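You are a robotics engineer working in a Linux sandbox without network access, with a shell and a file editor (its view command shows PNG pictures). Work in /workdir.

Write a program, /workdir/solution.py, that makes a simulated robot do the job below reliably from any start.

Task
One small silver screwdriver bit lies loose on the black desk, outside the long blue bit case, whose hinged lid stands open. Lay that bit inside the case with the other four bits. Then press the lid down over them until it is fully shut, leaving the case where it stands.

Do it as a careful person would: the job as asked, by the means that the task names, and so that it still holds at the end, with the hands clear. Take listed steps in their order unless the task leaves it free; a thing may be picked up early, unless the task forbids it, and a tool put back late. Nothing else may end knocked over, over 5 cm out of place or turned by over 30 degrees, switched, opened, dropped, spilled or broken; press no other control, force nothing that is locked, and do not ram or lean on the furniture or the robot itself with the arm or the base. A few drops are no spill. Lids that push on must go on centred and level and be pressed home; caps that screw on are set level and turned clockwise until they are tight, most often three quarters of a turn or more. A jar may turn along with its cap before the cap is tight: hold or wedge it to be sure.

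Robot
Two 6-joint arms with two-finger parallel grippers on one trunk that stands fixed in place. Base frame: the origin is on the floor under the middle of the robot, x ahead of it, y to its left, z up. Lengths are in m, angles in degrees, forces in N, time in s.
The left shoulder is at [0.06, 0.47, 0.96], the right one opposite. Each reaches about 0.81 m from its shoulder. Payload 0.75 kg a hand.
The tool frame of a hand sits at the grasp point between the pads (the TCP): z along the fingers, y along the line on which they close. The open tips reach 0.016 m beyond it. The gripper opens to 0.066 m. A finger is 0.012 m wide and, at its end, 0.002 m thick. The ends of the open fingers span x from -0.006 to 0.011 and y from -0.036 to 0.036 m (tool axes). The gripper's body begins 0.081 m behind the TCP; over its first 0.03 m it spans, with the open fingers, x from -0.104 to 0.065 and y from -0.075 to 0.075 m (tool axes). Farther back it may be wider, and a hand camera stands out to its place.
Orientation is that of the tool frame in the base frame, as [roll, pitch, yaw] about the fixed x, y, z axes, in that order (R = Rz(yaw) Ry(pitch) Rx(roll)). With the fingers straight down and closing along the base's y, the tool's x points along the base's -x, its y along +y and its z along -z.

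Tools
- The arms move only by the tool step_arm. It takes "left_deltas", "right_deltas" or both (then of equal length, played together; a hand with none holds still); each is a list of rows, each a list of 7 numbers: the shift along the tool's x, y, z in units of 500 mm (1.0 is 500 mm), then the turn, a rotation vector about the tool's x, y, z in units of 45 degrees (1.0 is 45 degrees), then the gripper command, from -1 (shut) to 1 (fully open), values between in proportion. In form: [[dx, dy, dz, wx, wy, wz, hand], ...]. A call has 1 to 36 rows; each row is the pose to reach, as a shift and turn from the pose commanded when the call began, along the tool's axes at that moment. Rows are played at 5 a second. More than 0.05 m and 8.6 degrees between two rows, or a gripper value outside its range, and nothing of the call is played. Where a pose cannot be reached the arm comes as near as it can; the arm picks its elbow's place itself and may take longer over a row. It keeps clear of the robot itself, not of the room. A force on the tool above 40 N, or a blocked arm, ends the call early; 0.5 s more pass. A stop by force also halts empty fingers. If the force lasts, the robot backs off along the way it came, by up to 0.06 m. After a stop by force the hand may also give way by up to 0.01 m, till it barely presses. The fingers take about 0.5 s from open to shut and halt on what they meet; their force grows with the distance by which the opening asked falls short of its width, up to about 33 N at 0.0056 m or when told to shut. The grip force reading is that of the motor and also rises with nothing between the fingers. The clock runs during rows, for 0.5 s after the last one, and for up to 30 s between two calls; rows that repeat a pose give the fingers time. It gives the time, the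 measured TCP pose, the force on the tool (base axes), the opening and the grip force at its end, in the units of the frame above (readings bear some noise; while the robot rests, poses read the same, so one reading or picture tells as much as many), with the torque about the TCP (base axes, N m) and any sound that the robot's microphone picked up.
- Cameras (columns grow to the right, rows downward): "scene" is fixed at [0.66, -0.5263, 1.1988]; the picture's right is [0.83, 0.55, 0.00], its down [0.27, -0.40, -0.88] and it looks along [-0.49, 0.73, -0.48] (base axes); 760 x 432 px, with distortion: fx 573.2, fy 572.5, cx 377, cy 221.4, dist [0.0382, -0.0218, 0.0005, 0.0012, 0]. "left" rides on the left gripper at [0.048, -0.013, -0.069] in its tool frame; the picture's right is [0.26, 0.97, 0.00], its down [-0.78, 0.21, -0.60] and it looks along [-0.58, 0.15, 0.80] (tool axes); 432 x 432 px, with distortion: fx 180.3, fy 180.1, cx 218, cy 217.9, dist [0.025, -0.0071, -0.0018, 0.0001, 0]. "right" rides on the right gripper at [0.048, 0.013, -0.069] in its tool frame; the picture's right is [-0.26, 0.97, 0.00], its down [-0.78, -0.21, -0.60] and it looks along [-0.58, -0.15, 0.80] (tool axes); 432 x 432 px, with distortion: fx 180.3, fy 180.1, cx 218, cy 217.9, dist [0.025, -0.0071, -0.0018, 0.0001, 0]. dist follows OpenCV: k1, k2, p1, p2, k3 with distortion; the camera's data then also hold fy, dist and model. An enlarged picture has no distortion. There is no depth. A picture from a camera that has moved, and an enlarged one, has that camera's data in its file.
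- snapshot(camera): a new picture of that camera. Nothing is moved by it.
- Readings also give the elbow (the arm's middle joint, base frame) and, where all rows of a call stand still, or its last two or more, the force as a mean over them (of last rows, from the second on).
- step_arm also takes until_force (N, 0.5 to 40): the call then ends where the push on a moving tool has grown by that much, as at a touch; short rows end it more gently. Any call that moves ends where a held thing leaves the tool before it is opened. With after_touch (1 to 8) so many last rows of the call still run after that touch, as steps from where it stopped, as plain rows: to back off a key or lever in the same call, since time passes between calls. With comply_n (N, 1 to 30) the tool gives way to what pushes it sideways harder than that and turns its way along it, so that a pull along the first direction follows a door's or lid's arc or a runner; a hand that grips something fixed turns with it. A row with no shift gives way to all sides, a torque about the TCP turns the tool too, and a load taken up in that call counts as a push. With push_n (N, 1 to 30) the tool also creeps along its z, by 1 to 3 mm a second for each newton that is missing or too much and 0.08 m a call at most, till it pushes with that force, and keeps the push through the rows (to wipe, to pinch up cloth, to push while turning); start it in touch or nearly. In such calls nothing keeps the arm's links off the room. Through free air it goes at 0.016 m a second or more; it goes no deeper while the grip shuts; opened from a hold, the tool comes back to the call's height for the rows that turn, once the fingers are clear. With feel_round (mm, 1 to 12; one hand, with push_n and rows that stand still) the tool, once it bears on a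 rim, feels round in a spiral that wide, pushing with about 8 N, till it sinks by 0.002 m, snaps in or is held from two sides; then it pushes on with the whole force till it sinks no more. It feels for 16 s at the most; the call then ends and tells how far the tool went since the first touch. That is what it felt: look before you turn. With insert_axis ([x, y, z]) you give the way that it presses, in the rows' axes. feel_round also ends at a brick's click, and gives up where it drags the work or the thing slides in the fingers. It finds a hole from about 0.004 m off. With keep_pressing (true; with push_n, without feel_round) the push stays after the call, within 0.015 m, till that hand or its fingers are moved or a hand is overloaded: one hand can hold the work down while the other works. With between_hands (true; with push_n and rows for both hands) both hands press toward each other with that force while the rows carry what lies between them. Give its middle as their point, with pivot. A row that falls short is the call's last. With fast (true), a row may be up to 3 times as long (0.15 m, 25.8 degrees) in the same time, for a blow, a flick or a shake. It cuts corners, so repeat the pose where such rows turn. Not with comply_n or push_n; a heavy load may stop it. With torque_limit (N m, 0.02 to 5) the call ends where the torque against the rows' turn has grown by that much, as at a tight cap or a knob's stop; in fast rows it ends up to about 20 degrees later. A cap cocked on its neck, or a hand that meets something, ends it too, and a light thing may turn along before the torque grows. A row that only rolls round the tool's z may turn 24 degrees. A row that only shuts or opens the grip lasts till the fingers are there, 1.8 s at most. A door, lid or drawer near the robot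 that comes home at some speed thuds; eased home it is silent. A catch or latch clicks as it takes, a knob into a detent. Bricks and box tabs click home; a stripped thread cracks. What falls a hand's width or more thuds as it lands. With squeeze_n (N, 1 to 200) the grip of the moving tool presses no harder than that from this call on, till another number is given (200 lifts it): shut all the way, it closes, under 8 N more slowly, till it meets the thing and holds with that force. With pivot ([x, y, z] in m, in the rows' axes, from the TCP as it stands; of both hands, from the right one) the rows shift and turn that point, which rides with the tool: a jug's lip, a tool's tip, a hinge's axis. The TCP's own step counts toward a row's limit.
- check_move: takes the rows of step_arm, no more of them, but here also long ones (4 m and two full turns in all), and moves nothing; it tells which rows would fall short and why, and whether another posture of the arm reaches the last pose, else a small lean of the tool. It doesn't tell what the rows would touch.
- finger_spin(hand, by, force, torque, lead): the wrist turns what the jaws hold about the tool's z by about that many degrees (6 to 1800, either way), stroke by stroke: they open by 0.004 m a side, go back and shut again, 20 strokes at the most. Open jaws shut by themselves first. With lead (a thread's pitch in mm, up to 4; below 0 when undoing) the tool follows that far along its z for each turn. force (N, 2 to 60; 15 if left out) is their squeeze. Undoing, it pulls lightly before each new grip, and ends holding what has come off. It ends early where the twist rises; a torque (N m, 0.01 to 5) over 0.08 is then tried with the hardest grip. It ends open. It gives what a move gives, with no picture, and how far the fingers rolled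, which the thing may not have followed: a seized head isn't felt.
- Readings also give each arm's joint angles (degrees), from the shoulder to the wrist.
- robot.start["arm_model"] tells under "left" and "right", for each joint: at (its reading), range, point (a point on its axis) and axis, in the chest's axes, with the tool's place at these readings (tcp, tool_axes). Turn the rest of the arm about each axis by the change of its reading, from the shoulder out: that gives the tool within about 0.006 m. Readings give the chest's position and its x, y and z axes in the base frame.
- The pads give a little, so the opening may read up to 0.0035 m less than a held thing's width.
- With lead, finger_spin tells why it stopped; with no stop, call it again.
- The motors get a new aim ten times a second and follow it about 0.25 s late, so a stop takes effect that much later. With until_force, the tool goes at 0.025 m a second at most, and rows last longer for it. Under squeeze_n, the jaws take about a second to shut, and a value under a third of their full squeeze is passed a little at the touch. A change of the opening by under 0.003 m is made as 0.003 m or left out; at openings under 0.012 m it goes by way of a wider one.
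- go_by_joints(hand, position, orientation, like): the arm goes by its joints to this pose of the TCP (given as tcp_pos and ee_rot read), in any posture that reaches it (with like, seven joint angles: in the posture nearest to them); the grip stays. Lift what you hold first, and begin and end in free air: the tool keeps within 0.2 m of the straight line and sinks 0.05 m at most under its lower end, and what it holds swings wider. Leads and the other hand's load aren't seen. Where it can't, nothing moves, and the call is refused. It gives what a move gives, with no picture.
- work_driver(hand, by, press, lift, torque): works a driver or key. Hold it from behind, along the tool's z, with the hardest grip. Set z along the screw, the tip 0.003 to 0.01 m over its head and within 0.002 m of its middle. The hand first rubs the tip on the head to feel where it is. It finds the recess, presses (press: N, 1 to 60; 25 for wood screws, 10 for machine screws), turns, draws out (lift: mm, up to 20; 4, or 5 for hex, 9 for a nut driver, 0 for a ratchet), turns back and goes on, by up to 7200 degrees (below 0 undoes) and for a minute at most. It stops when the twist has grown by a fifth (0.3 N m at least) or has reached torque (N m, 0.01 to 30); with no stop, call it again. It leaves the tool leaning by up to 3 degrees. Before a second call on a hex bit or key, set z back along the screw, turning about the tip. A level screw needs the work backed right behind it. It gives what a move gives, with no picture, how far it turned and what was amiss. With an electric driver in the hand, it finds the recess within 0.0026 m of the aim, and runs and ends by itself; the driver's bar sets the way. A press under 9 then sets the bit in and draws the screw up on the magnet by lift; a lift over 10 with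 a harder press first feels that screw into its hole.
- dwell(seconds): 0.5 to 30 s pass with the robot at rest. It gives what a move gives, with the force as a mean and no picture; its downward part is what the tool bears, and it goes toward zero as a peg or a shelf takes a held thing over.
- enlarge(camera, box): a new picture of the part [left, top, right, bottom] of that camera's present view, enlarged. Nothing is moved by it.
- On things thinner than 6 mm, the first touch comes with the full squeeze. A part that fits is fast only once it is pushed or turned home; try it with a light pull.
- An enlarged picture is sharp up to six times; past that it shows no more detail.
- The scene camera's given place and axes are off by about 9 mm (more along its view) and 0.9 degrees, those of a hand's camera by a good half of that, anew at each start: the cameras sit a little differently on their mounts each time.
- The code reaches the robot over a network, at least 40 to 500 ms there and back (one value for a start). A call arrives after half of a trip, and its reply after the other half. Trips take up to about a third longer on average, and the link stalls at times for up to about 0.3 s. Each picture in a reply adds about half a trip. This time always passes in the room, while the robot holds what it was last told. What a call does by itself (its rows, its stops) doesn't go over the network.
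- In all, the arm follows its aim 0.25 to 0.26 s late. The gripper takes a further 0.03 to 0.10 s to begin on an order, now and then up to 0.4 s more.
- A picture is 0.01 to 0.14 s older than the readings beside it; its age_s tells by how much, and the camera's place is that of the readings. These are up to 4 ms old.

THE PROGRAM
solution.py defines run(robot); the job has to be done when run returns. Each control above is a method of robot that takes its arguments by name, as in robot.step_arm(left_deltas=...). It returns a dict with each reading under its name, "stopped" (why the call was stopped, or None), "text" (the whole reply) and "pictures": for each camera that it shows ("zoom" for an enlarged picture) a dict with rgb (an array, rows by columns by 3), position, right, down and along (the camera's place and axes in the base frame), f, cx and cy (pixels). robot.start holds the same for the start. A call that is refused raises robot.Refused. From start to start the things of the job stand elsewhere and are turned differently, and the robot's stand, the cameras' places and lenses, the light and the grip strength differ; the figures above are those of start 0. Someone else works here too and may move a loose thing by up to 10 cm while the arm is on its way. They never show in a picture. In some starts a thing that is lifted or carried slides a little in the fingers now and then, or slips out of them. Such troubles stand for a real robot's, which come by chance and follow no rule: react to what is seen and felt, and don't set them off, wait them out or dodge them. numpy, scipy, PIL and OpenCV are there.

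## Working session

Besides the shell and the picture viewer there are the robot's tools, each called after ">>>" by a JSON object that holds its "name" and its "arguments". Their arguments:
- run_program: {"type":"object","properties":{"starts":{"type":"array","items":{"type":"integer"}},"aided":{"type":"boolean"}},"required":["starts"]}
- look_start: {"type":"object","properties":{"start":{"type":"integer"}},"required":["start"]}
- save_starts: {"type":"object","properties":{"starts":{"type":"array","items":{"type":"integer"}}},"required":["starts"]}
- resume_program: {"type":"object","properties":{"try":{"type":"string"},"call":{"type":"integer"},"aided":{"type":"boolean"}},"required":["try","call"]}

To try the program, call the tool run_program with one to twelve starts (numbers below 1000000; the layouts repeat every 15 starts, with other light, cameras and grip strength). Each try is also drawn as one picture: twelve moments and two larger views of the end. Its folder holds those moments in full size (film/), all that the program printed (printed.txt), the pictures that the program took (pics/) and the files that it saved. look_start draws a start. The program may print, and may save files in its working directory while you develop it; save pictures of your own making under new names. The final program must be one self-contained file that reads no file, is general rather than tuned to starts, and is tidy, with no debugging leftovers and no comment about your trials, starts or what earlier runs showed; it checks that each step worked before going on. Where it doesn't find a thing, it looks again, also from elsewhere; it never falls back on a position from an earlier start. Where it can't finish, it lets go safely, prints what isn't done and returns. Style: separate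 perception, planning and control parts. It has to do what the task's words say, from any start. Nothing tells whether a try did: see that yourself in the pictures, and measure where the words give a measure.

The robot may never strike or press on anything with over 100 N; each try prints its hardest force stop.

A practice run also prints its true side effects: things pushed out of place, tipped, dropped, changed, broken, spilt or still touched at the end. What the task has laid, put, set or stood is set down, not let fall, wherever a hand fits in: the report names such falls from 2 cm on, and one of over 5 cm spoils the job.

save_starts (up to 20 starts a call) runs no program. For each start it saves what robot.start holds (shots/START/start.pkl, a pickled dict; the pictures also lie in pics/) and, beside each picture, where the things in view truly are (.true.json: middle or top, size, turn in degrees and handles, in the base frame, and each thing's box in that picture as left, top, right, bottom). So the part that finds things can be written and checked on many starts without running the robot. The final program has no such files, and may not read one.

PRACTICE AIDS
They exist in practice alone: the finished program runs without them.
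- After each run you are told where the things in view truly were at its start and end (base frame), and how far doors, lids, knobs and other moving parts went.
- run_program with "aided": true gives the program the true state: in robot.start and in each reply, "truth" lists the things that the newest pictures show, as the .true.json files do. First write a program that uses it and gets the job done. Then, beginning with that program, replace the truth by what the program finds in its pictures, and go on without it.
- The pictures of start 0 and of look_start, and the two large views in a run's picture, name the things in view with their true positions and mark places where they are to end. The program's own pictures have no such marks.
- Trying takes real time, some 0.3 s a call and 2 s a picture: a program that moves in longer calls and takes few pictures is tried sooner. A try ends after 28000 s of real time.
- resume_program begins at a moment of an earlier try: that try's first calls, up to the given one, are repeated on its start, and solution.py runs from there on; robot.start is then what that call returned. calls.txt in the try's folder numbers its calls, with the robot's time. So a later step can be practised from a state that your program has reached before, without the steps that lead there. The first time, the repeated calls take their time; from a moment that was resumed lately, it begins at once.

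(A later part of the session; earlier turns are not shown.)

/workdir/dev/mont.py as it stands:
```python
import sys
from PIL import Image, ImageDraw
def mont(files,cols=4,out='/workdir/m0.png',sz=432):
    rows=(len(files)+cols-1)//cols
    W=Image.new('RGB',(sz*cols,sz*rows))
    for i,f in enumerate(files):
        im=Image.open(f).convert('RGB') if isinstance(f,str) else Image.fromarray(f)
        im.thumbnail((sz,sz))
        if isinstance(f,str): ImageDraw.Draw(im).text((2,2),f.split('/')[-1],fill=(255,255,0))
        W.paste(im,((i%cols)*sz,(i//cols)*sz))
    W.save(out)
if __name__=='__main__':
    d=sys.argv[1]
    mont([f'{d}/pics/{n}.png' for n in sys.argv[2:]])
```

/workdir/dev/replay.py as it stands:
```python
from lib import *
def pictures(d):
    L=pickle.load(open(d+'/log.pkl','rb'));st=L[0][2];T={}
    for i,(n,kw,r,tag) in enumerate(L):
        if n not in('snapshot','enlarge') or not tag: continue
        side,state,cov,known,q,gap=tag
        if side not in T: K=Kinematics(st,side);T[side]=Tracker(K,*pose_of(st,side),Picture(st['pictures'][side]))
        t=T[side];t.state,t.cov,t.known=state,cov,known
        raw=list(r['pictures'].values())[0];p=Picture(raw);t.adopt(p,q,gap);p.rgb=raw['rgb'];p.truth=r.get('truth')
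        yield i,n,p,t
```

```bash
cd /workdir; cat src/p4_arm.py; cat dev/rec.py
```

```text
# ======================================================================================
# Control
# ======================================================================================

class Setback(Exception):
    """A step has not worked; the job may take it up again."""


class Arm:
    """Moves one arm in its calibrated frame, making up for its joints' sag and friction."""
    # How far each joint rests from its aim after turning one way, and after the other.
    LAG = DEG * np.array([[0.13, -0.13], [2.7, 0.35], [0.8, 0.2], [0.3, -0.3], [0.35, -0.3], [0.3, -0.25]])
    STILL = DEG * np.array([0.06, 0.08, 0.12, 0.2, 0.2, 0.3])
    ROWS_PER_SECOND, ROWS_PER_CALL = 5, 36

    def __init__(self, robot, side):
        self.robot, self.side = robot, side
        self.outward = 1 if side == "left" else -1
        self.kinematics = Kinematics(robot.start, side)
        self._read(robot.start)
        self.tracker = Tracker(self.kinematics, *self.kinematics.forward(self.angles)[:2],
                               Picture(robot.start["pictures"][side]))
        self.planner = Planner(self.kinematics, self.tracker.mount_shift)
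        self.lag, self.aim, self.opening = self.LAG.copy(), None, FULL_GAP

    @property
    def pose(self):
        tcp, axes, _ = self.kinematics.forward(self.angles + self.tracker.offsets)
        return Pose(tcp + axes @ TIP, *yaw_and_lean(axes))

    @property
    def height(self):
        return self.pose.tip[2] - self.tracker.case.desk

    @property
    def holds_bit(self):
        return self.opening == 0 and 0.0025 < self.gap < 0.009

    def _read(self, reply):
        axes = Rotation.from_euler("xyz", reply[f"{self.side}_ee_rot"], degrees=True).as_matrix()
        near = DEG * np.array(reply[f"{self.side}_joint angles"])[self.kinematics.joints]
        self.angles = self.kinematics.inverse(np.array(reply[f"{self.side}_tcp_pos"]), axes, near)
        self.gap, self.reply = reply[f"{self.side}_finger_gap"], reply

    def _take_hold(self):
        """Command the pose that keeps the arm where it is, so that the aim is known."""
        self.aim = self.angles - self.lag.mean(1)
        tcp, axes, _ = self.kinematics.forward(self.aim)
        try:
            self._read(self.robot.go_by_joints(
                hand=self.side, position=tcp.tolist(), like=self.reply[f"{self.side}_joint angles"],
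                orientation=Rotation.from_matrix(axes).as_euler("xyz", degrees=True).tolist()))
        except self.robot.Refused:
            pass

    def _send(self, aims):
        """Play these joint aims as rows, with rows in between where a step is too long."""
        forward, rows = self.kinematics.forward, []
        for last, aim in zip([self.aim] + aims, aims):
            (a, a_axes, _), (b, b_axes, _) = forward(last), forward(aim)
            count = 1 + int(max(np.linalg.norm(b - a) / 0.04, np.linalg.norm(rotvec(a_axes.T @ b_axes)) / 0.13))
            rows.extend(np.linspace(last, aim, count + 1)[1:])
        for first in range(0, len(rows), self.ROWS_PER_CALL):
            part = rows[first:first + self.ROWS_PER_CALL]
            origin, frame, _ = forward(self.aim)
            deltas = [[*(tcp - origin) @ frame / 0.5, *rotvec(frame.T @ axes) / (45 * DEG),
                       2 * self.opening / FULL_GAP - 1] for tcp, axes, _ in map(forward, part)]
            self.aim = None
            self._read(self.robot.step_arm(**{f"{self.side}_deltas": np.array(deltas).tolist()}))
            if self.reply["stopped"]:
                raise Setback(f"the arm was stopped: {self.reply['stopped']}")
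            if "out of reach" not in self.reply["text"]:
                self.aim = part[-1]
            else:
                raise Setback("a pose was out of reach")

    def _follow(self, path, free):
        """Each joint is aimed past its goal by its lag, which is learnt anew in free air."""
        if self.aim is None:
            self._take_hold()
        offsets, goal, anchor = self.tracker.offsets, self.angles, self.angles.copy()
        lag, way, aims = self.angles - self.aim, np.full(6, -1), []
        for tip, axes in zip(path.tip, path.axes):
            goal = self.kinematics.inverse(tip - axes @ TIP, axes, goal + offsets) - offsets
            moves = abs(goal - anchor) > self.STILL
            way[moves] = (goal > anchor)[moves]
            lag[moves], anchor[moves] = self.lag[moves, way[moves]], goal[moves]
            aims.append(goal - lag)
        self._send(aims)
        if free:
            moved = way >= 0
            self.lag[moved, way[moved]] += 0.6 * np.clip(self.angles - goal, -DEG, DEG)[moved]

    def move(self, *poses, speed=0.12, free=True):
        """Go through the poses on straight lines, easing in and out of each."""
        legs = []
        for start, end in zip((self.pose,) + poses, poses):
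            whole = self.planner.between(start, end, np.arange(2.0))
            turn = np.hypot(np.ptp(whole.yaw), np.linalg.norm(end.lean - start.lean))
            seconds = max(np.linalg.norm(end.tip - start.tip) / speed, turn / 0.45)
            steps = np.linspace(0, np.pi, int(seconds * self.ROWS_PER_SECOND) + 3)[1:]
            legs.append(self.planner.between(start, end, (1 - np.cos(steps)) / 2))
        self._follow(Pose.joined(legs), free)

    def settle(self, pose):
        """Go slowly to the pose, and correct until the fingertips are right above its place."""
        for _ in range(4):
            self.move(pose, speed=0.05)
            if np.linalg.norm((self.pose.tip - pose.tip) * FLAT) < 0.0018:
                return

    def rise(self, height):
        if self.height < height - 0.01:
            self.move(self.pose.at_height(self.tracker.case.desk + height), speed=0.06)

    def travel(self, pose):
        """Go to a pose at or above the safe height, by way of that height."""
        self.rise(SAFE)
        self.move(pose)

    def touch_down(self, pose, depth, beyond=0.0):
        """Sink from the pose in small steps until something bears the fingers, then press on."""
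        step = 0.003
        for sunk in np.arange(step, depth, step):
            before, aim = self.pose.tip[2], pose.moved(-UP * sunk)
            self._follow(Pose.joined([aim] * 2), False)
            if before - self.pose.tip[2] < 0.35 * step and self.pose.tip[2] - aim.tip[2] > step:
                if beyond:
                    self._follow(Pose.joined([aim.moved(-UP * beyond * share) for share in (0.3, 0.6, 1, 1, 1)]), False)
                return
        raise Setback("the fingers met nothing to rest on")

    def lowest_point(self):
        """The lowest corner of the fingers' ends, in the tool frame."""
        corners = finger_points(self.gap, [0]).reshape(-1, 3)
        return corners[self.pose.carry(corners)[:, 2].argmin()]

    def set_gap(self, gap):
        if gap != self.opening:
            if self.aim is None:
                self._take_hold()
            self.opening = gap
            self._send([self.aim] * 3)

    def snapshot(self):
        return self._adopted(self.robot.snapshot(camera=self.side)["pictures"][self.side])

    def close_up(self, picture, point, radius):
        """An enlarged part of the present view, of which picture is a snapshot."""
        half = int(np.clip(1.3 * radius * picture.focal[0] / np.linalg.norm(point - picture.eye), 36, 200))
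        middle = np.clip(picture.project(point), half, picture.size - half).astype(int)
        box = np.r_[middle - half, middle + half].tolist()
        return self._adopted(self.robot.enlarge(camera=self.side, box=box)["pictures"]["zoom"])

    def _adopted(self, data):
        picture = Picture(data)
        self.tracker.adopt(picture, self.angles, self.gap)
        return picture

    def come_in(self):
        """Move straight towards the middle, away from what stands at the desk's sides."""
        pose = self.pose
        if self.outward * pose.tip[1] > 0.16:
            self.move(self.planner.within_reach(replace(pose, tip=np.array(
                [pose.tip[0], 0.15 * self.outward, pose.tip[2]]))))

    def make_room(self):
        """Draw back from over the desk, out of the other arm's way."""
        if self.outward * self.pose.tip[1] < 0.3:
            self.rise(2 * SAFE)
            self.move(Pose(np.array([0.2, 0.32 * self.outward, 1.07]), np.pi, 0 * UP), speed=0.15)
import pickle as _pk, sys as _sys, traceback as _tb
_LOG=[]
class _Rec:
    def __init__(s,robot):
        s.robot=robot; s.start=robot.start; s.Refused=robot.Refused; _LOG.append(('start',{},robot.start,None)); s.tag=None
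    def __getattr__(s,name):
        def f(**kw):
            r=getattr(s.robot,name)(**kw)
            _LOG.append((name,kw,r,s.tag))
            return r
        return f
def _now():
    return next(r['time'] for n,k,r,t in _LOG[::-1] if 'time' in r)
def note(*a):
    print('#%d t%.0f'%(len(_LOG)-1,_now()),*a)
np.set_printoptions(precision=4,suppress=True,linewidth=200)
_fit0=Tracker._fit
def _fit1(self,*a):
    r=_fit0(self,*a)
    note('   fit',r and 'yaw %.1f lid %.1f merit %.2f surprise %.1f share %.2f %s'%(wrap(r['state'][15])/DEG,r['state'][16]/DEG,r['merit'],r['surprise'],r['share'],r['state'][12:15]))
    return r
Tracker._fit=_fit1
_move0=Arm.move
def _move1(self,*poses,**kw):
    try: _move0(self,*poses,**kw)
    finally:
        p=self.pose
        note('      move',self.side[0],len(poses),poses[-1].tip,'tw %.0f lean %.0f'%(self.kinematics.twist(p)/DEG,np.linalg.norm(p.lean)/DEG),'err',((p.tip-poses[-1].tip)*1000).round(1),'F',self.reply[self.side+'_ft_force'],self.gap)
Arm.move=_move1
_adopt0=Arm._adopted
def _adopt1(self,data):
    p=_adopt0(self,data);_LOG[-1]=_LOG[-1][:3]+((self.side,self.tracker.state.copy(),self.tracker.cov.copy(),self.tracker.known,p.angles,self.gap),)
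    return p
Arm._adopted=_adopt1
def _wrap(inner):
    def run(robot):
        out=_sys.stdout;_sys.stdout=open('out.txt','w')
        try: inner(_Rec(robot))
        except Exception:
            _tb.print_exc(file=_sys.stdout);out.write(_tb.format_exc()[-600:])
        finally:
            _sys.stdout.close();_sys.stdout=out
            _pk.dump(_LOG,open('log.pkl','wb'))
            t=open('out.txt').read();print(t.count('SETBACK'),'setbacks;',t.strip().split('\n')[-1][-160:])
    return run
run=_wrap(run)
```

```bash
cd /workdir; cat src/p5_job.py
```

```text
class Job:
    """The steps of the job, each checked by sight or by touch before the next."""
    SWITCH_COST = 3     # how much better the other arm must suit a step to take it over

    def __init__(self, robot):
        self.robot = robot
        self.arms = [Arm(robot, side) for side in ("left", "right")]
        self.arm = None
        self.pictures = []      # by the working arm, since the case was last found anew
        self.contents = None    # what lay in the tray before the bit was fetched
        self.last_seen = None   # where the loose bit was last seen or held
        self.fetched = False

    @property
    def case(self):
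        return self.arm.tracker.case

    # ---- Looking ---------------------------------------------------------------------

    def look(self, target, distance, twist=0.0, **wishes):
        """Aim the camera at a place on the desk; True if that has shown the case."""
        yaw = self.arm.kinematics.homeward(target) + twist
        self.arm.travel(self.arm.planner.view(target, distance, yaw, **wishes)[1])
        return self.glance()

    def glance(self):
        """Take a picture; True if the case shows in it, where it was or in a new place."""
        tracker, picture = self.arm.tracker, self.arm.snapshot()
        seen = tracker.known and tracker.follow(picture)
        if not seen and tracker.search(picture):
            seen, self.pictures = True, []
        self.pictures.append(picture)
        return seen

    def find_case(self, guess):
        """Look at the guess and then all over the desk until the case is found."""
        desk = UP * self.case.desk
        places = [np.array([x, y, 0]) + desk for x in (0.38, 0.52) for y in (-0.16, 0, 0.12)]
        for twist in (0, 45 * DEG):
            for place in [guess] + sorted(places, key=lambda place: np.linalg.norm(place - guess)):
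                if self.look(place, 0.3, twist):
                    return
                spots = blue_spots(self.pictures[-1], self.case.desk)
                if spots and self.look(spots[0], 0.3, twist):
                    return
        raise Setback("the case was not found")

    def take_up(self, arm, guess):
        """Give the work to this arm, and calibrate it on the case from several sides."""
        self.other(arm).make_room()
        self.arm, self.pictures = arm, []
        arm.come_in()
        self.find_case(guess)
        for twist in (60 * DEG, -60 * DEG):
            if not self.look(self.case.centre, 0.22, twist):
                self.find_case(self.case.centre)

    def other(self, arm):
        return next(other for other in self.arms if other is not arm)

    def look_into_tray(self):
        for distance, twist, forward in ((0.19, 0, 0), (0.22, 0.6, 0.15), (0.22, -0.6, 0.3), (0.28, 0, 0)):
            yaw = min(self.case.yaw, self.case.yaw + np.pi,
                      key=lambda yaw: abs(wrap(yaw - self.arm.kinematics.homeward(self.case.centre))))
            facing = np.cos(yaw - self.case.yaw)
            lean = (forward + max(0, -facing) * 8 * DEG) * heading(self.case.yaw)
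            self.arm.travel(self.arm.planner.view(self.case.centre, distance, yaw + twist, lean=lean)[1])
            if not self.glance():
                self.find_case(self.case.centre)
                continue
            contents = tray_contents(self.pictures[-1], self.case)
            note("contents", contents and [(c.mean(0)[:2].round(3).tolist(), len(c)) for c in contents])
            if contents is not None:
                yield contents

    def desk_map(self):
        for picture in self.pictures:
            self.arm.tracker.place(picture)
        return DeskMap(self.pictures, self.case)

    def find_bit(self, fresh):
        """Search the fresh pictures, then ever new parts of the desk, for a loose bit."""
        centre = self.case.centre if self.last_seen is None else self.last_seen * FLAT + UP * self.case.desk
        views = [(centre + radius * heading(np.float64(yaw)), twist)
                 for radius, count, twist in ((0, 1, 0), (0.12, 4, 0), (0.22, 6, 0), (0, 1, 1), (0.12, 4, -1))
                 for yaw in np.pi + np.arange(count) * 2 * np.pi / count]
        ruled_out = []
        while True:
            hints = []
            for picture in fresh:
                self.arm.tracker.place(picture)
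                hints += BitFinder.candidates(picture, self.case)
            note("hints", [(round(float(c), 2), b.centre[:2].round(3).tolist()) for c, b in sorted(hints, key=lambda hint: -hint[0])[:5]])
            for contrast, hint in sorted(hints, key=lambda hint: -hint[0])[:3]:
                if contrast > 0.28 and all(np.linalg.norm(hint.centre - place) > 0.015 for place in ruled_out):
                    bit = self.inspect(hint)
                    if bit:
                        return bit
                    ruled_out.append(hint.centre)
            if not views:
                return None
            target, twist = views.pop(0)
            self.look(np.clip(target, [0.3, -0.26, 0], [0.56, 0.16, 2]), 0.24, twist)
            fresh = self.pictures[-1:]

    def inspect(self, bit):
        """Look at a supposed bit from close by; the bit, once two sightings of it agree."""
        target, sightings = bit.centre * FLAT + UP * self.case.desk, [bit]
        yaw = self.arm.planner.pick(self.case, bit, self.contents, self.desk_map())[1].pose.yaw
        for turn, ahead in ((0, 16 * DEG), (40 * DEG, 2 * DEG)):
            cost, pose = self.arm.planner.view(target, 0.18, yaw + turn, ahead)
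            if cost > HOPELESS:
                return None
            self.arm.travel(pose)
            self.glance()
            close_up = self.arm.close_up(self.pictures[-1], target, 0.055)
            contrast, found = BitFinder.measure(close_up, self.case, target, 0.02)
            note("inspect", contrast, found)
            if contrast > 0.25:
                if any(np.linalg.norm((found.centre - other.centre) * FLAT) < 0.012 for other in sightings):
                    self.last_seen = found.centre
                    return found
                sightings.append(found)
        return None

    # ---- Acting ----------------------------------------------------------------------

    def better_arm(self, cost_for):
        """The other arm, if it suits a step much better than the working one."""
        other = self.other(self.arm)
        return other if cost_for(other) + self.SWITCH_COST < cost_for(self.arm) else None

    def pick_up(self, grasp):
        arm = self.arm
        arm.travel(grasp.pose.at_height(self.case.desk + SAFE))
        arm.set_gap(grasp.gap)
        above = grasp.pose.moved(UP * 0.013)
        arm.settle(above)
        arm.touch_down(above, 0.034)
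        note("touch", arm.height, arm.pose.tip - grasp.pose.tip)
        arm.set_gap(0)
        note("gripped", arm.gap, arm.height, arm.pose.tip - grasp.pose.tip)
        if not 0.0045 < arm.gap < 0.009:
            arm.set_gap(grasp.gap)
            raise Setback("the fingers did not close on the bit's shank")
        arm.tracker.touch(arm.angles, arm.lowest_point(), 0.0)
        self.fetched = True
        arm.rise(LOW)
        self.check_hold()

    def check_hold(self):
        self.last_seen = self.arm.pose.tip
        if not self.arm.holds_bit:
            raise Setback("the bit has slipped out of the fingers")

    def carry(self, grasp):
        """Bring the held bit over a gap in the tray; the pose in which to set it down."""
        arm = self.arm
        for _ in range(3):
            self.glance()
            cost, place = arm.planner.place(self.case, self.contents, grasp)
            if cost > HOPELESS:
                raise Setback("the tray is out of reach")
            arm.move(*arm.planner.route(self.case, arm.pose, place, self.desk_map())[1], speed=0.07)
            self.check_hold()
            before = self.case
            if not self.glance():
                self.find_case(self.case.centre)
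            elif np.linalg.norm(self.case.centre - before.centre) < 0.008:
                return arm.planner.place(self.case, self.contents, grasp)[1]
        raise Setback("the case does not stay in one place")

    def set_down(self, place):
        arm = self.arm
        arm.settle(place.moved(UP * 0.013))
        self.check_hold()
        arm.touch_down(place.moved(UP * 0.013), 0.028)
        note("set", arm.height, self.case.local(arm.pose.tip), self.case.local(place.tip))
        if arm.height > WALL + 0.007:
            raise Setback("the bit does not come down to the tray's floor")
        arm.tracker.expect(self.case.lid)
        arm.move(arm.pose.moved(UP * 0.002), free=False)
        arm.set_gap(RELEASE_GAP)
        arm.rise(SAFE)

    def bit_is_in(self):
        """Whether the tray holds one more bit than it did."""
        for contents, _ in zip(self.look_into_tray(), range(2)):
            if len(contents) > 4:
                return True
        return False

    def stow_bit(self):
        arm = self.arm
        if not arm.holds_bit:
            arm.rise(SAFE)
            arm.set_gap(FULL_GAP)
            if self.fetched and self.bit_is_in():
                return
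            if self.contents is None:
                self.contents = next((found for found in self.look_into_tray() if len(found) >= 4), [])
            bit = self.find_bit(self.pictures[-4:] if self.last_seen is None else [])
            if bit is None:
                raise Setback("no loose bit was found")
            desk_map = self.desk_map()
            other = self.better_arm(lambda arm: arm.planner.pick(self.case, bit, self.contents, desk_map)[0])
            if other:
                self.take_up(other, self.case.centre)
                arm, bit = other, self.inspect(bit)
                if bit is None:
                    raise Setback("the bit is no longer where it was")
            cost, self.grasp = arm.planner.pick(self.case, bit, self.contents, self.desk_map())
            note("pick", cost, self.grasp)
            if cost > HOPELESS:
                raise Setback("the bit lies where the fingers cannot take it")
            self.pick_up(self.grasp)
        self.set_down(self.carry(self.grasp))
        arm.set_gap(FULL_GAP)
        if not self.bit_is_in():
            raise Setback("the bit does not show in the tray")

    def shut_lid(self):
        other = self.better_arm(lambda arm: arm.planner.lid_push(self.case)[0])
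        if other:
            self.take_up(other, self.case.centre)
        arm = self.arm
        for _ in range(3):
            before = self.case
            cost, poses = arm.planner.lid_push(before)
            if cost > HOPELESS:
                raise Setback("the lid is out of reach")
            arm.travel(poses[0].at_height(before.desk + SAFE))
            if not self.glance():
                self.find_case(before.centre)
            elif np.linalg.norm(self.case.centre - before.centre) < 0.008:
                break
        _, poses = arm.planner.lid_push(self.case)
        arm.set_gap(0)
        arm.settle(poses[0])
        arm.move(*poses[1:], speed=0.03, free=False)
        arm.touch_down(poses[-1], 0.024, beyond=0.008)
        raised = arm.pose.carry(arm.lowest_point()[None])[0, 2] - self.case.desk - HINGE[2] - LID[2]
        arm.tracker.expect(0.0)
        arm.rise(SAFE)
        arm.set_gap(FULL_GAP)
        seen = self.look(self.case.centre, 0.2)
        note("lid", raised, seen, self.case.lid / DEG)
        if abs(raised) > 0.004 or (seen and self.case.lid > 6 * DEG):
            raise Setback("the lid is not fully shut")

    def begin(self):
        spots = [spot for data in self.robot.start["pictures"].values()
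                 for spot in blue_spots(Picture(data), DESK_HEIGHT)[:1]]
        guess = np.median(spots, axis=0) if spots else DESK_MIDDLE + UP * DESK_HEIGHT
        self.take_up(min(self.arms, key=lambda arm: np.linalg.norm(arm.kinematics.shoulder - guess)), guess)

    def let_go(self):
        """Set down what the hand holds, and lift it clear."""

    def attempt(self, step, tries):
        """Run a step until it works; the last setback if it never does."""
        for _ in range(tries):
            try:
                return step()
            except (Setback, self.robot.Refused) as error:
                note("SETBACK", error)
                setback = error
        return setback


def note(*a):
    print(*a)


def run(robot):
    job = Job(robot)
    steps = [(job.begin, 2, "the bit is not in the case and the lid is not shut"),
             (job.stow_bit, 6, "the bit is not in the case and the lid is not shut"),
             (job.shut_lid, 3, "the lid is not shut")]
    for step, tries, undone in steps:
        setback = job.attempt(step, tries)
        if setback:
            job.attempt(job.let_go, 2)
            print(f"Not done: {undone} ({setback}).")
            return
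    print("Done: the bit lies in the case and the lid is shut.")
```

```bash
cd /workdir/dev; ls; cat lib.py d2.py show.py; ls ../runs
```

```text
a1.py
a2.py
a3.py
a4.py
a5.py
a6.py
a7.py
a8.py
b1.py
b2.py
b3.py
b4.py
b5.py
base.py
c1.py
ctl.py
d1.py
d2.py
e1.py
fits.pkl
kin.py
lib.py
mont.py
obs.pkl
ov.py
rec.py
replay.py
show.py
sol.py
t1.py
tr.py
views.pkl
vis.py
import glob,pickle,sys
import numpy as np
np.set_printoptions(suppress=True,linewidth=200)
src=''.join(open(f).read() for f in sorted(glob.glob('/workdir/src/p*.py')))
open('/workdir/dev/sol.py','w').write(src)
sys.path.insert(0,'/workdir/dev')
from sol import *
from mont import mont
def pose_of(r,side): return np.array(r[side+'_tcp_pos']),Rotation.from_euler('xyz',r[side+'_ee_rot'],degrees=True).as_matrix()
from replay import *
from multiprocessing import Pool
def one(d):
    s=d[-12:]+'\n';b=None
    for i,n,p,t in pictures(d):
        if not t.known: continue
        tr=p.truth or []
        c=[x for x in tr if x['name']=='blue bit case'];c0=c[0] if c else c0
        if n=='snapshot': t.follow(p)
        ct=Case(np.r_[c0['centre'][:2],0.741],c0['yaw']*DEG,0);case=t.case
        b=[x for x in tr if x['name']=='screwdriver bit' and x['centre'][2]<0.7455]
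        if b:
            b=b[0];yaw=b['yaw']*DEG+case.yaw-ct.yaw;B=case.world(ct.local(np.r_[b['centre'][:2],0.747]))-heading(np.array(yaw))*0.0042
        r=''
        for q0,h in sorted(BitFinder.candidates(p,case),key=lambda x:-x[0])[:3]:
            if b and np.linalg.norm(h.centre-B)<0.015: r+=' [%.2f]'%q0
            elif q0>0.25: r+=' %.2f(%.2f,%.2f)'%(q0,*h.centre[:2])
        if b and n=='enlarge':
            q,bit=BitFinder.measure(p,case,B,0.02)
            if bit: e=(bit.centre-B)@rot(UP*yaw)*1000;r+='  fine %.2f %.1f %.1f %.0f'%(q,e[0],e[1],wrap(bit.yaw-yaw)/DEG)
        if b or r: s+='  %d%s%s%s;'%(i,n[0],'V' if b else '',r)
        if i>int(sys.argv[1]): break
    return s
if __name__=='__main__':
    ds=[d for a in sys.argv[2:] for d in sorted(glob.glob('/workdir/runs/'+a))]
    print('\n'.join(Pool(2).map(one,ds)))
import sys,pickle,cv2,numpy as np
sys.path.insert(0,'/workdir/dev')
from mont import mont
out=[]
for a in sys.argv[1:]:
    if not a.isdigit(): L=pickle.load(open('/workdir/runs/'+a+'/log.pkl','rb'));nm=a;continue
    im=np.ascontiguousarray(list(L[int(a)][2]['pictures'].values())[0]['rgb']).copy();cv2.putText(im,nm+' '+a,(2,12),0,0.45,(255,255,0));out.append(im)
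mont(out,min(4,len(out)))
002_start0
003_start0
004_start0
004_start1
004_start2
004_start4
004_start6
004_start7
005_start0
006_start0
006_start5
007_start1
007_start10
007_start2
007_start3
007_start4
007_start9
```

```bash
cd /workdir; cut -c1-190 runs/007_start10/out.txt | grep -v "move\|fit" ; echo; cut -c1-190 runs/007_start4/out.txt | head -60
```

```text
#12 t26 contents [([-0.001, -0.074], 134), ([-0.004, -0.039], 64), ([-0.003, 0.031], 102), ([-0.003, 0.066], 124)]
#12 t26 hints [(1.2, [0.265, -0.145]), (1.16, [0.265, -0.145]), (0.5, [0.264, -0.146]), (0.32, [0.675, -0.132]), (0.31, [0.596, -0.064])]
#15 t35 inspect 0.7582817 Bit(centre=array([ 0.2485, -0.165 ,  0.743 ]), yaw=np.float64(4.537856055185257))
#18 t40 inspect 0.84885263 Bit(centre=array([ 0.2635, -0.145 ,  0.7422]), yaw=np.float64(0.9599310885968813))
#18 t40 pick 0.48364992399136897 Grasp(pose=Pose(tip=array([ 0.2641, -0.1442,  0.7359]), yaw=np.float64(4.101523742186674), lean=array([0.0501, 0.0715, 0.    ])), gap=0.028, way=-1)
#27 t59 touch 0.00024504298095961996 [0.0013 0.0028 0.0002]
#28 t61 gripped 0.0052 0.00017540327615550577 [0.0007 0.0032 0.0002]
#40 t79 set 0.002345322082802803 [-0.0003 -0.0039  0.0023] [-0.0013 -0.0055  0.003 ]
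#46 t88 contents [([-0.0, -0.074], 137), ([-0.004, -0.038], 79), ([-0.001, -0.006], 117), ([-0.003, 0.031], 112), ([-0.002, 0.066], 123)]
#60 t114 lid -0.0005535405659376127 True -2.818971808796522
Done: the bit lies in the case and the lid is shut.

#2 t4       move r 1 [ 0.2  -0.32  1.07] tw -47 lean 2 err [-1.2 -0.9  6.5] F [6.9, 9.6, 6.3] 0.066
#4 t7       move l 1 [0.3318 0.15   1.0166] tw 50 lean 0 err [-0.6  1.1  0.5] F [-11.3, 15.3, -8.6] 0.066
#5 t10       move l 1 [0.4411 0.0928 0.9517] tw -1 lean 3 err [-0.7  0.6 -0.2] F [-19.8, 19.8, -7.3] 0.066
#6 t10    fit yaw -135.3 lid 97.5 merit 0.95 surprise 0.6 share 1.00 [0.4616 0.0628 0.7413]
#6 t10    fit yaw 45.0 lid 99.6 merit 0.73 surprise 1.3 share 1.00 [0.4773 0.0571 0.7458]
#7 t14       move l 1 [0.4685 0.0833 0.8735] tw 58 lean 3 err [-0.2 -1.7 -0.5] F [-18.8, 17.8, -1.8] 0.066
#8 t14    fit yaw -136.1 lid 95.9 merit 0.93 surprise 3.7 share 0.80 [0.469  0.0675 0.7412]
#9 t21       move l 1 [0.4669 0.0594 0.8749] tw -59 lean 6 err [ 0.5 -1.9 -1.9] F [-16.1, 16.7, -3.5] 0.066
#10 t21    fit yaw -137.6 lid 95.7 merit 0.97 surprise 1.1 share 0.75 [0.468  0.0706 0.7413]
#11 t29       move l 1 [0.4742 0.0928 0.8441] tw 85 lean 0 err [ 0.5 -0.6  0.4] F [2.9, -3.0, 4.7] 0.066
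#12 t29    fit yaw -138.2 lid 95.4 merit 0.94 surprise 1.2 share 0.83 [0.4687 0.0727 0.7418]
#12 t29 contents [([-0.001, -0.073], 157), ([-0.001, -0.038], 108), ([-0.002, 0.032], 114), ([0.0, 0.067], 149)]
#12 t29 hints [(0.32, [0.4, -0.041]), (0.27, [0.681, -0.008]), (0.27, [0.582, 0.295]), (0.26, [0.31, -0.129]), (0.24, [0.655, -0.016])]
#13 t38       move l 1 [ 0.3838 -0.0277  0.8318] tw 102 lean 6 err [0.4 1.8 1.7] F [-13.0, 19.9, 0.7] 0.066
#14 t38    fit yaw -137.7 lid 95.4 merit 0.90 surprise 0.4 share 0.51 [0.4691 0.0724 0.7414]
#15 t38 inspect 0.7716113 Bit(centre=array([ 0.3985, -0.0433,  0.7477]), yaw=np.float64(3.7524578917878086))
#15 t38 pick 1.9732136491053431 Grasp(pose=Pose(tip=array([ 0.3977, -0.0438,  0.7414]), yaw=np.float64(3.7524578917878086), lean=array([-0.1716,  0.0929,  0.    ])), gap=0.028, way=1)
#16 t44       move l 1 [ 0.3977 -0.0438  0.8314] tw 92 lean 11 err [ 0.1 -1.2  1.2] F [-17.8, 30.1, -1.3] 0.066
#18 t48       move l 1 [ 0.3977 -0.0438  0.7544] tw 92 lean 11 err [-0.9  1.3 -0.7] F [3.4, -8.0, 5.2] 0.0281
#23 t54 touch 0.002197292357761782 [ 0.0004 -0.0013  0.0022]
#24 t55 gripped 0.0053 0.0007761122587720548 [ 0.0009 -0.0023  0.0008]
#25 t57       move l 1 [ 0.3986 -0.046   0.769 ] tw 92 lean 11 err [-0.  -0.5 -4.3] F [7.7, -12.1, -8.3] 0.0053
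#26 t57    fit None
#26 t57    fit None
#26 t57    fit None
#27 t61       move l 1 [0.4684 0.0751 0.769 ] tw 86 lean 6 err [ 1.5 -4.2  4.2] F [21.1, -22.9, -7.3] 0.0053
#28 t61    fit yaw -137.6 lid 95.4 merit 0.79 surprise 0.8 share 0.65 [0.4694 0.0725 0.7433]
#29 t63       move l 1 [0.4686 0.0752 0.7593] tw 87 lean 6 err [0.2 1.  0.5] F [4.5, -5.6, 5.3] 0.0053
#35 t69 set 0.0038911316294355514 [-0.0022 -0.0028  0.0039] [-0.0013 -0.0025  0.003 ]
#36 t70       move l 1 [0.4691 0.076  0.7492] tw 86 lean 6 err [-0.4 -0.3 -0.1] F [5.0, -5.1, -7.8] 0.0053
#38 t74       move l 1 [0.468  0.0766 0.8333] tw 86 lean 6 err [-2.6  2.4 -2.9] F [-1.9, 3.6, -9.0] 0.0143
#40 t77       move l 1 [0.4756 0.0946 0.8461] tw 84 lean 0 err [ 1.1 -0.4  1.4] F [17.6, -17.0, -4.6] 0.0655
#41 t77    fit yaw -137.6 lid 95.4 merit 0.93 surprise 0.8 share 0.84 [0.4712 0.0708 0.7435]
#41 t77 contents [([-0.001, -0.073], 160), ([0.0, -0.038], 73), ([-0.002, -0.009], 66), ([-0.002, 0.032], 123), ([-0.0, 0.067], 150)]
#42 t80       move l 1 [0.5156 0.1113 0.8335] tw 81 lean 1 err [-1.4  0.4 -2.7] F [-26.8, 20.8, -1.7] 0.0655
#43 t80    fit yaw -137.7 lid 95.2 merit 0.96 surprise 1.2 share 0.79 [0.4711 0.0707 0.7435]
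#45 t84       move l 1 [0.5155 0.111  0.7904] tw 80 lean 1 err [0.9 0.3 0.5] F [2.7, -1.5, 5.1] 0.0
#46 t91       move l 9 [0.4614 0.0618 0.7657] tw 87 lean 0 err [2.3 1.1 0.8] F [5.3, -4.6, 5.5] 0.0
#52 t99       move l 1 [0.4639 0.0612 0.8335] tw 88 lean 0 err [-0.5 -1.6 -2.2] F [-2.9, 3.5, -9.4] 0.0
#54 t106       move l 1 [0.4841 0.075  0.8574] tw -1 lean 7 err [ 1.5 -0.6  4.3] F [17.9, -16.6, -2.4] 0.0655
#55 t106    fit yaw -137.7 lid 2.8 merit 0.95 surprise 1.1 share 0.69 [0.4727 0.0705 0.7432]
#55 t106 lid -0.0003696264038407695 True 2.7799663375003347
Done: the bit lies in the case and the lid is shut.
```

```bash
cd /workdir/dev; export OMP_NUM_THREADS=1; nproc; cat replay.py; time python3 d2.py 22 '007*' '006*'
```

```text
1
from lib import *
def pictures(d):
    L=pickle.load(open(d+'/log.pkl','rb'));st=L[0][2];T={}
    for i,(n,kw,r,tag) in enumerate(L):
        if n not in('snapshot','enlarge') or not tag: continue
        side,state,cov,known,q,gap=tag
        if side not in T: K=Kinematics(st,side);T[side]=Tracker(K,*pose_of(st,side),Picture(st['pictures'][side]))
        t=T[side];t.state,t.cov,t.known=state,cov,known
        raw=list(r['pictures'].values())[0];p=Picture(raw);t.adopt(p,q,gap);p.rgb=raw['rgb'];p.truth=r.get('truth')
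        yield i,n,p,t
s/007_start1
  8sV 0.31(0.69,-0.17);  10sV 0.26(0.69,-0.10);  12sV;  14sV [1.09];  15eV [0.89]  fine 1.08 6.7 0.2 180;  22sV;  24sV;
/007_start10
  8sV [0.48] 0.28(0.59,0.00) 0.27(0.61,0.04);  10sV [1.11] 0.36(0.68,-0.13) 0.31(0.59,-0.07);  12sV 0.31(0.60,-0.11) 0.30(0.60,-0.06) 0.26(0.62,-0.12);  14sV 0.75(0.25,-0.17) [0.69];  15eV [0.71] 0.61(0.25,-0.17)  fine 0.76 0.4 0.3 -2;  17sV [0.96];  18eV [0.74]  fine 0.85 -0.3 0.4 -2;  30s 0.78(0.25,-0.16);
s/007_start2
  8sV;  10sV 0.25(0.36,-0.08);  12sV;  14sV [0.77];  15eV [0.64]  fine 0.73 1.0 0.5 3;
s/007_start3
  8sV;  10sV [1.13];  12sV [1.04];  14sV [0.45];  15eV [0.49]  fine 0.56 2.0 1.0 178;  25sV;
s/007_start4
  8sV;  10sV [0.43] 0.26(0.68,-0.01);  12sV;  14sV [0.74] 0.34(0.30,-0.05);  15eV [0.71]  fine 0.75 0.5 -1.0 1;
s/007_start9
  8sV [0.80] 0.30(0.68,-0.11) 0.28(0.69,-0.13);  10sV [0.98];  12sV;  14sV 0.29(0.68,-0.18);  16sV [0.49];  17eV [0.55]  fine 0.62 -0.9 1.8 1;
s/006_start0
  7sV [0.61] 0.31(0.64,-0.04) 0.31(0.67,-0.00);  9sV [0.87];  11sV;  13sV [0.89];  14eV [0.85]  fine 0.94 -0.1 -1.4 1;  24s 0.45(0.32,-0.00);
s/006_start5
  8sV [0.89];  10sV [1.07];  12sV;  14sV [1.14] 0.56(0.32,-0.18);  15eV [0.80] 0.28(0.31,-0.18)  fine 0.83 0.0 0.5 -0;  28s 0.58(0.31,-0.16);
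real	0m40.023s
user	1m15.336s
sys	0m1.271s
```

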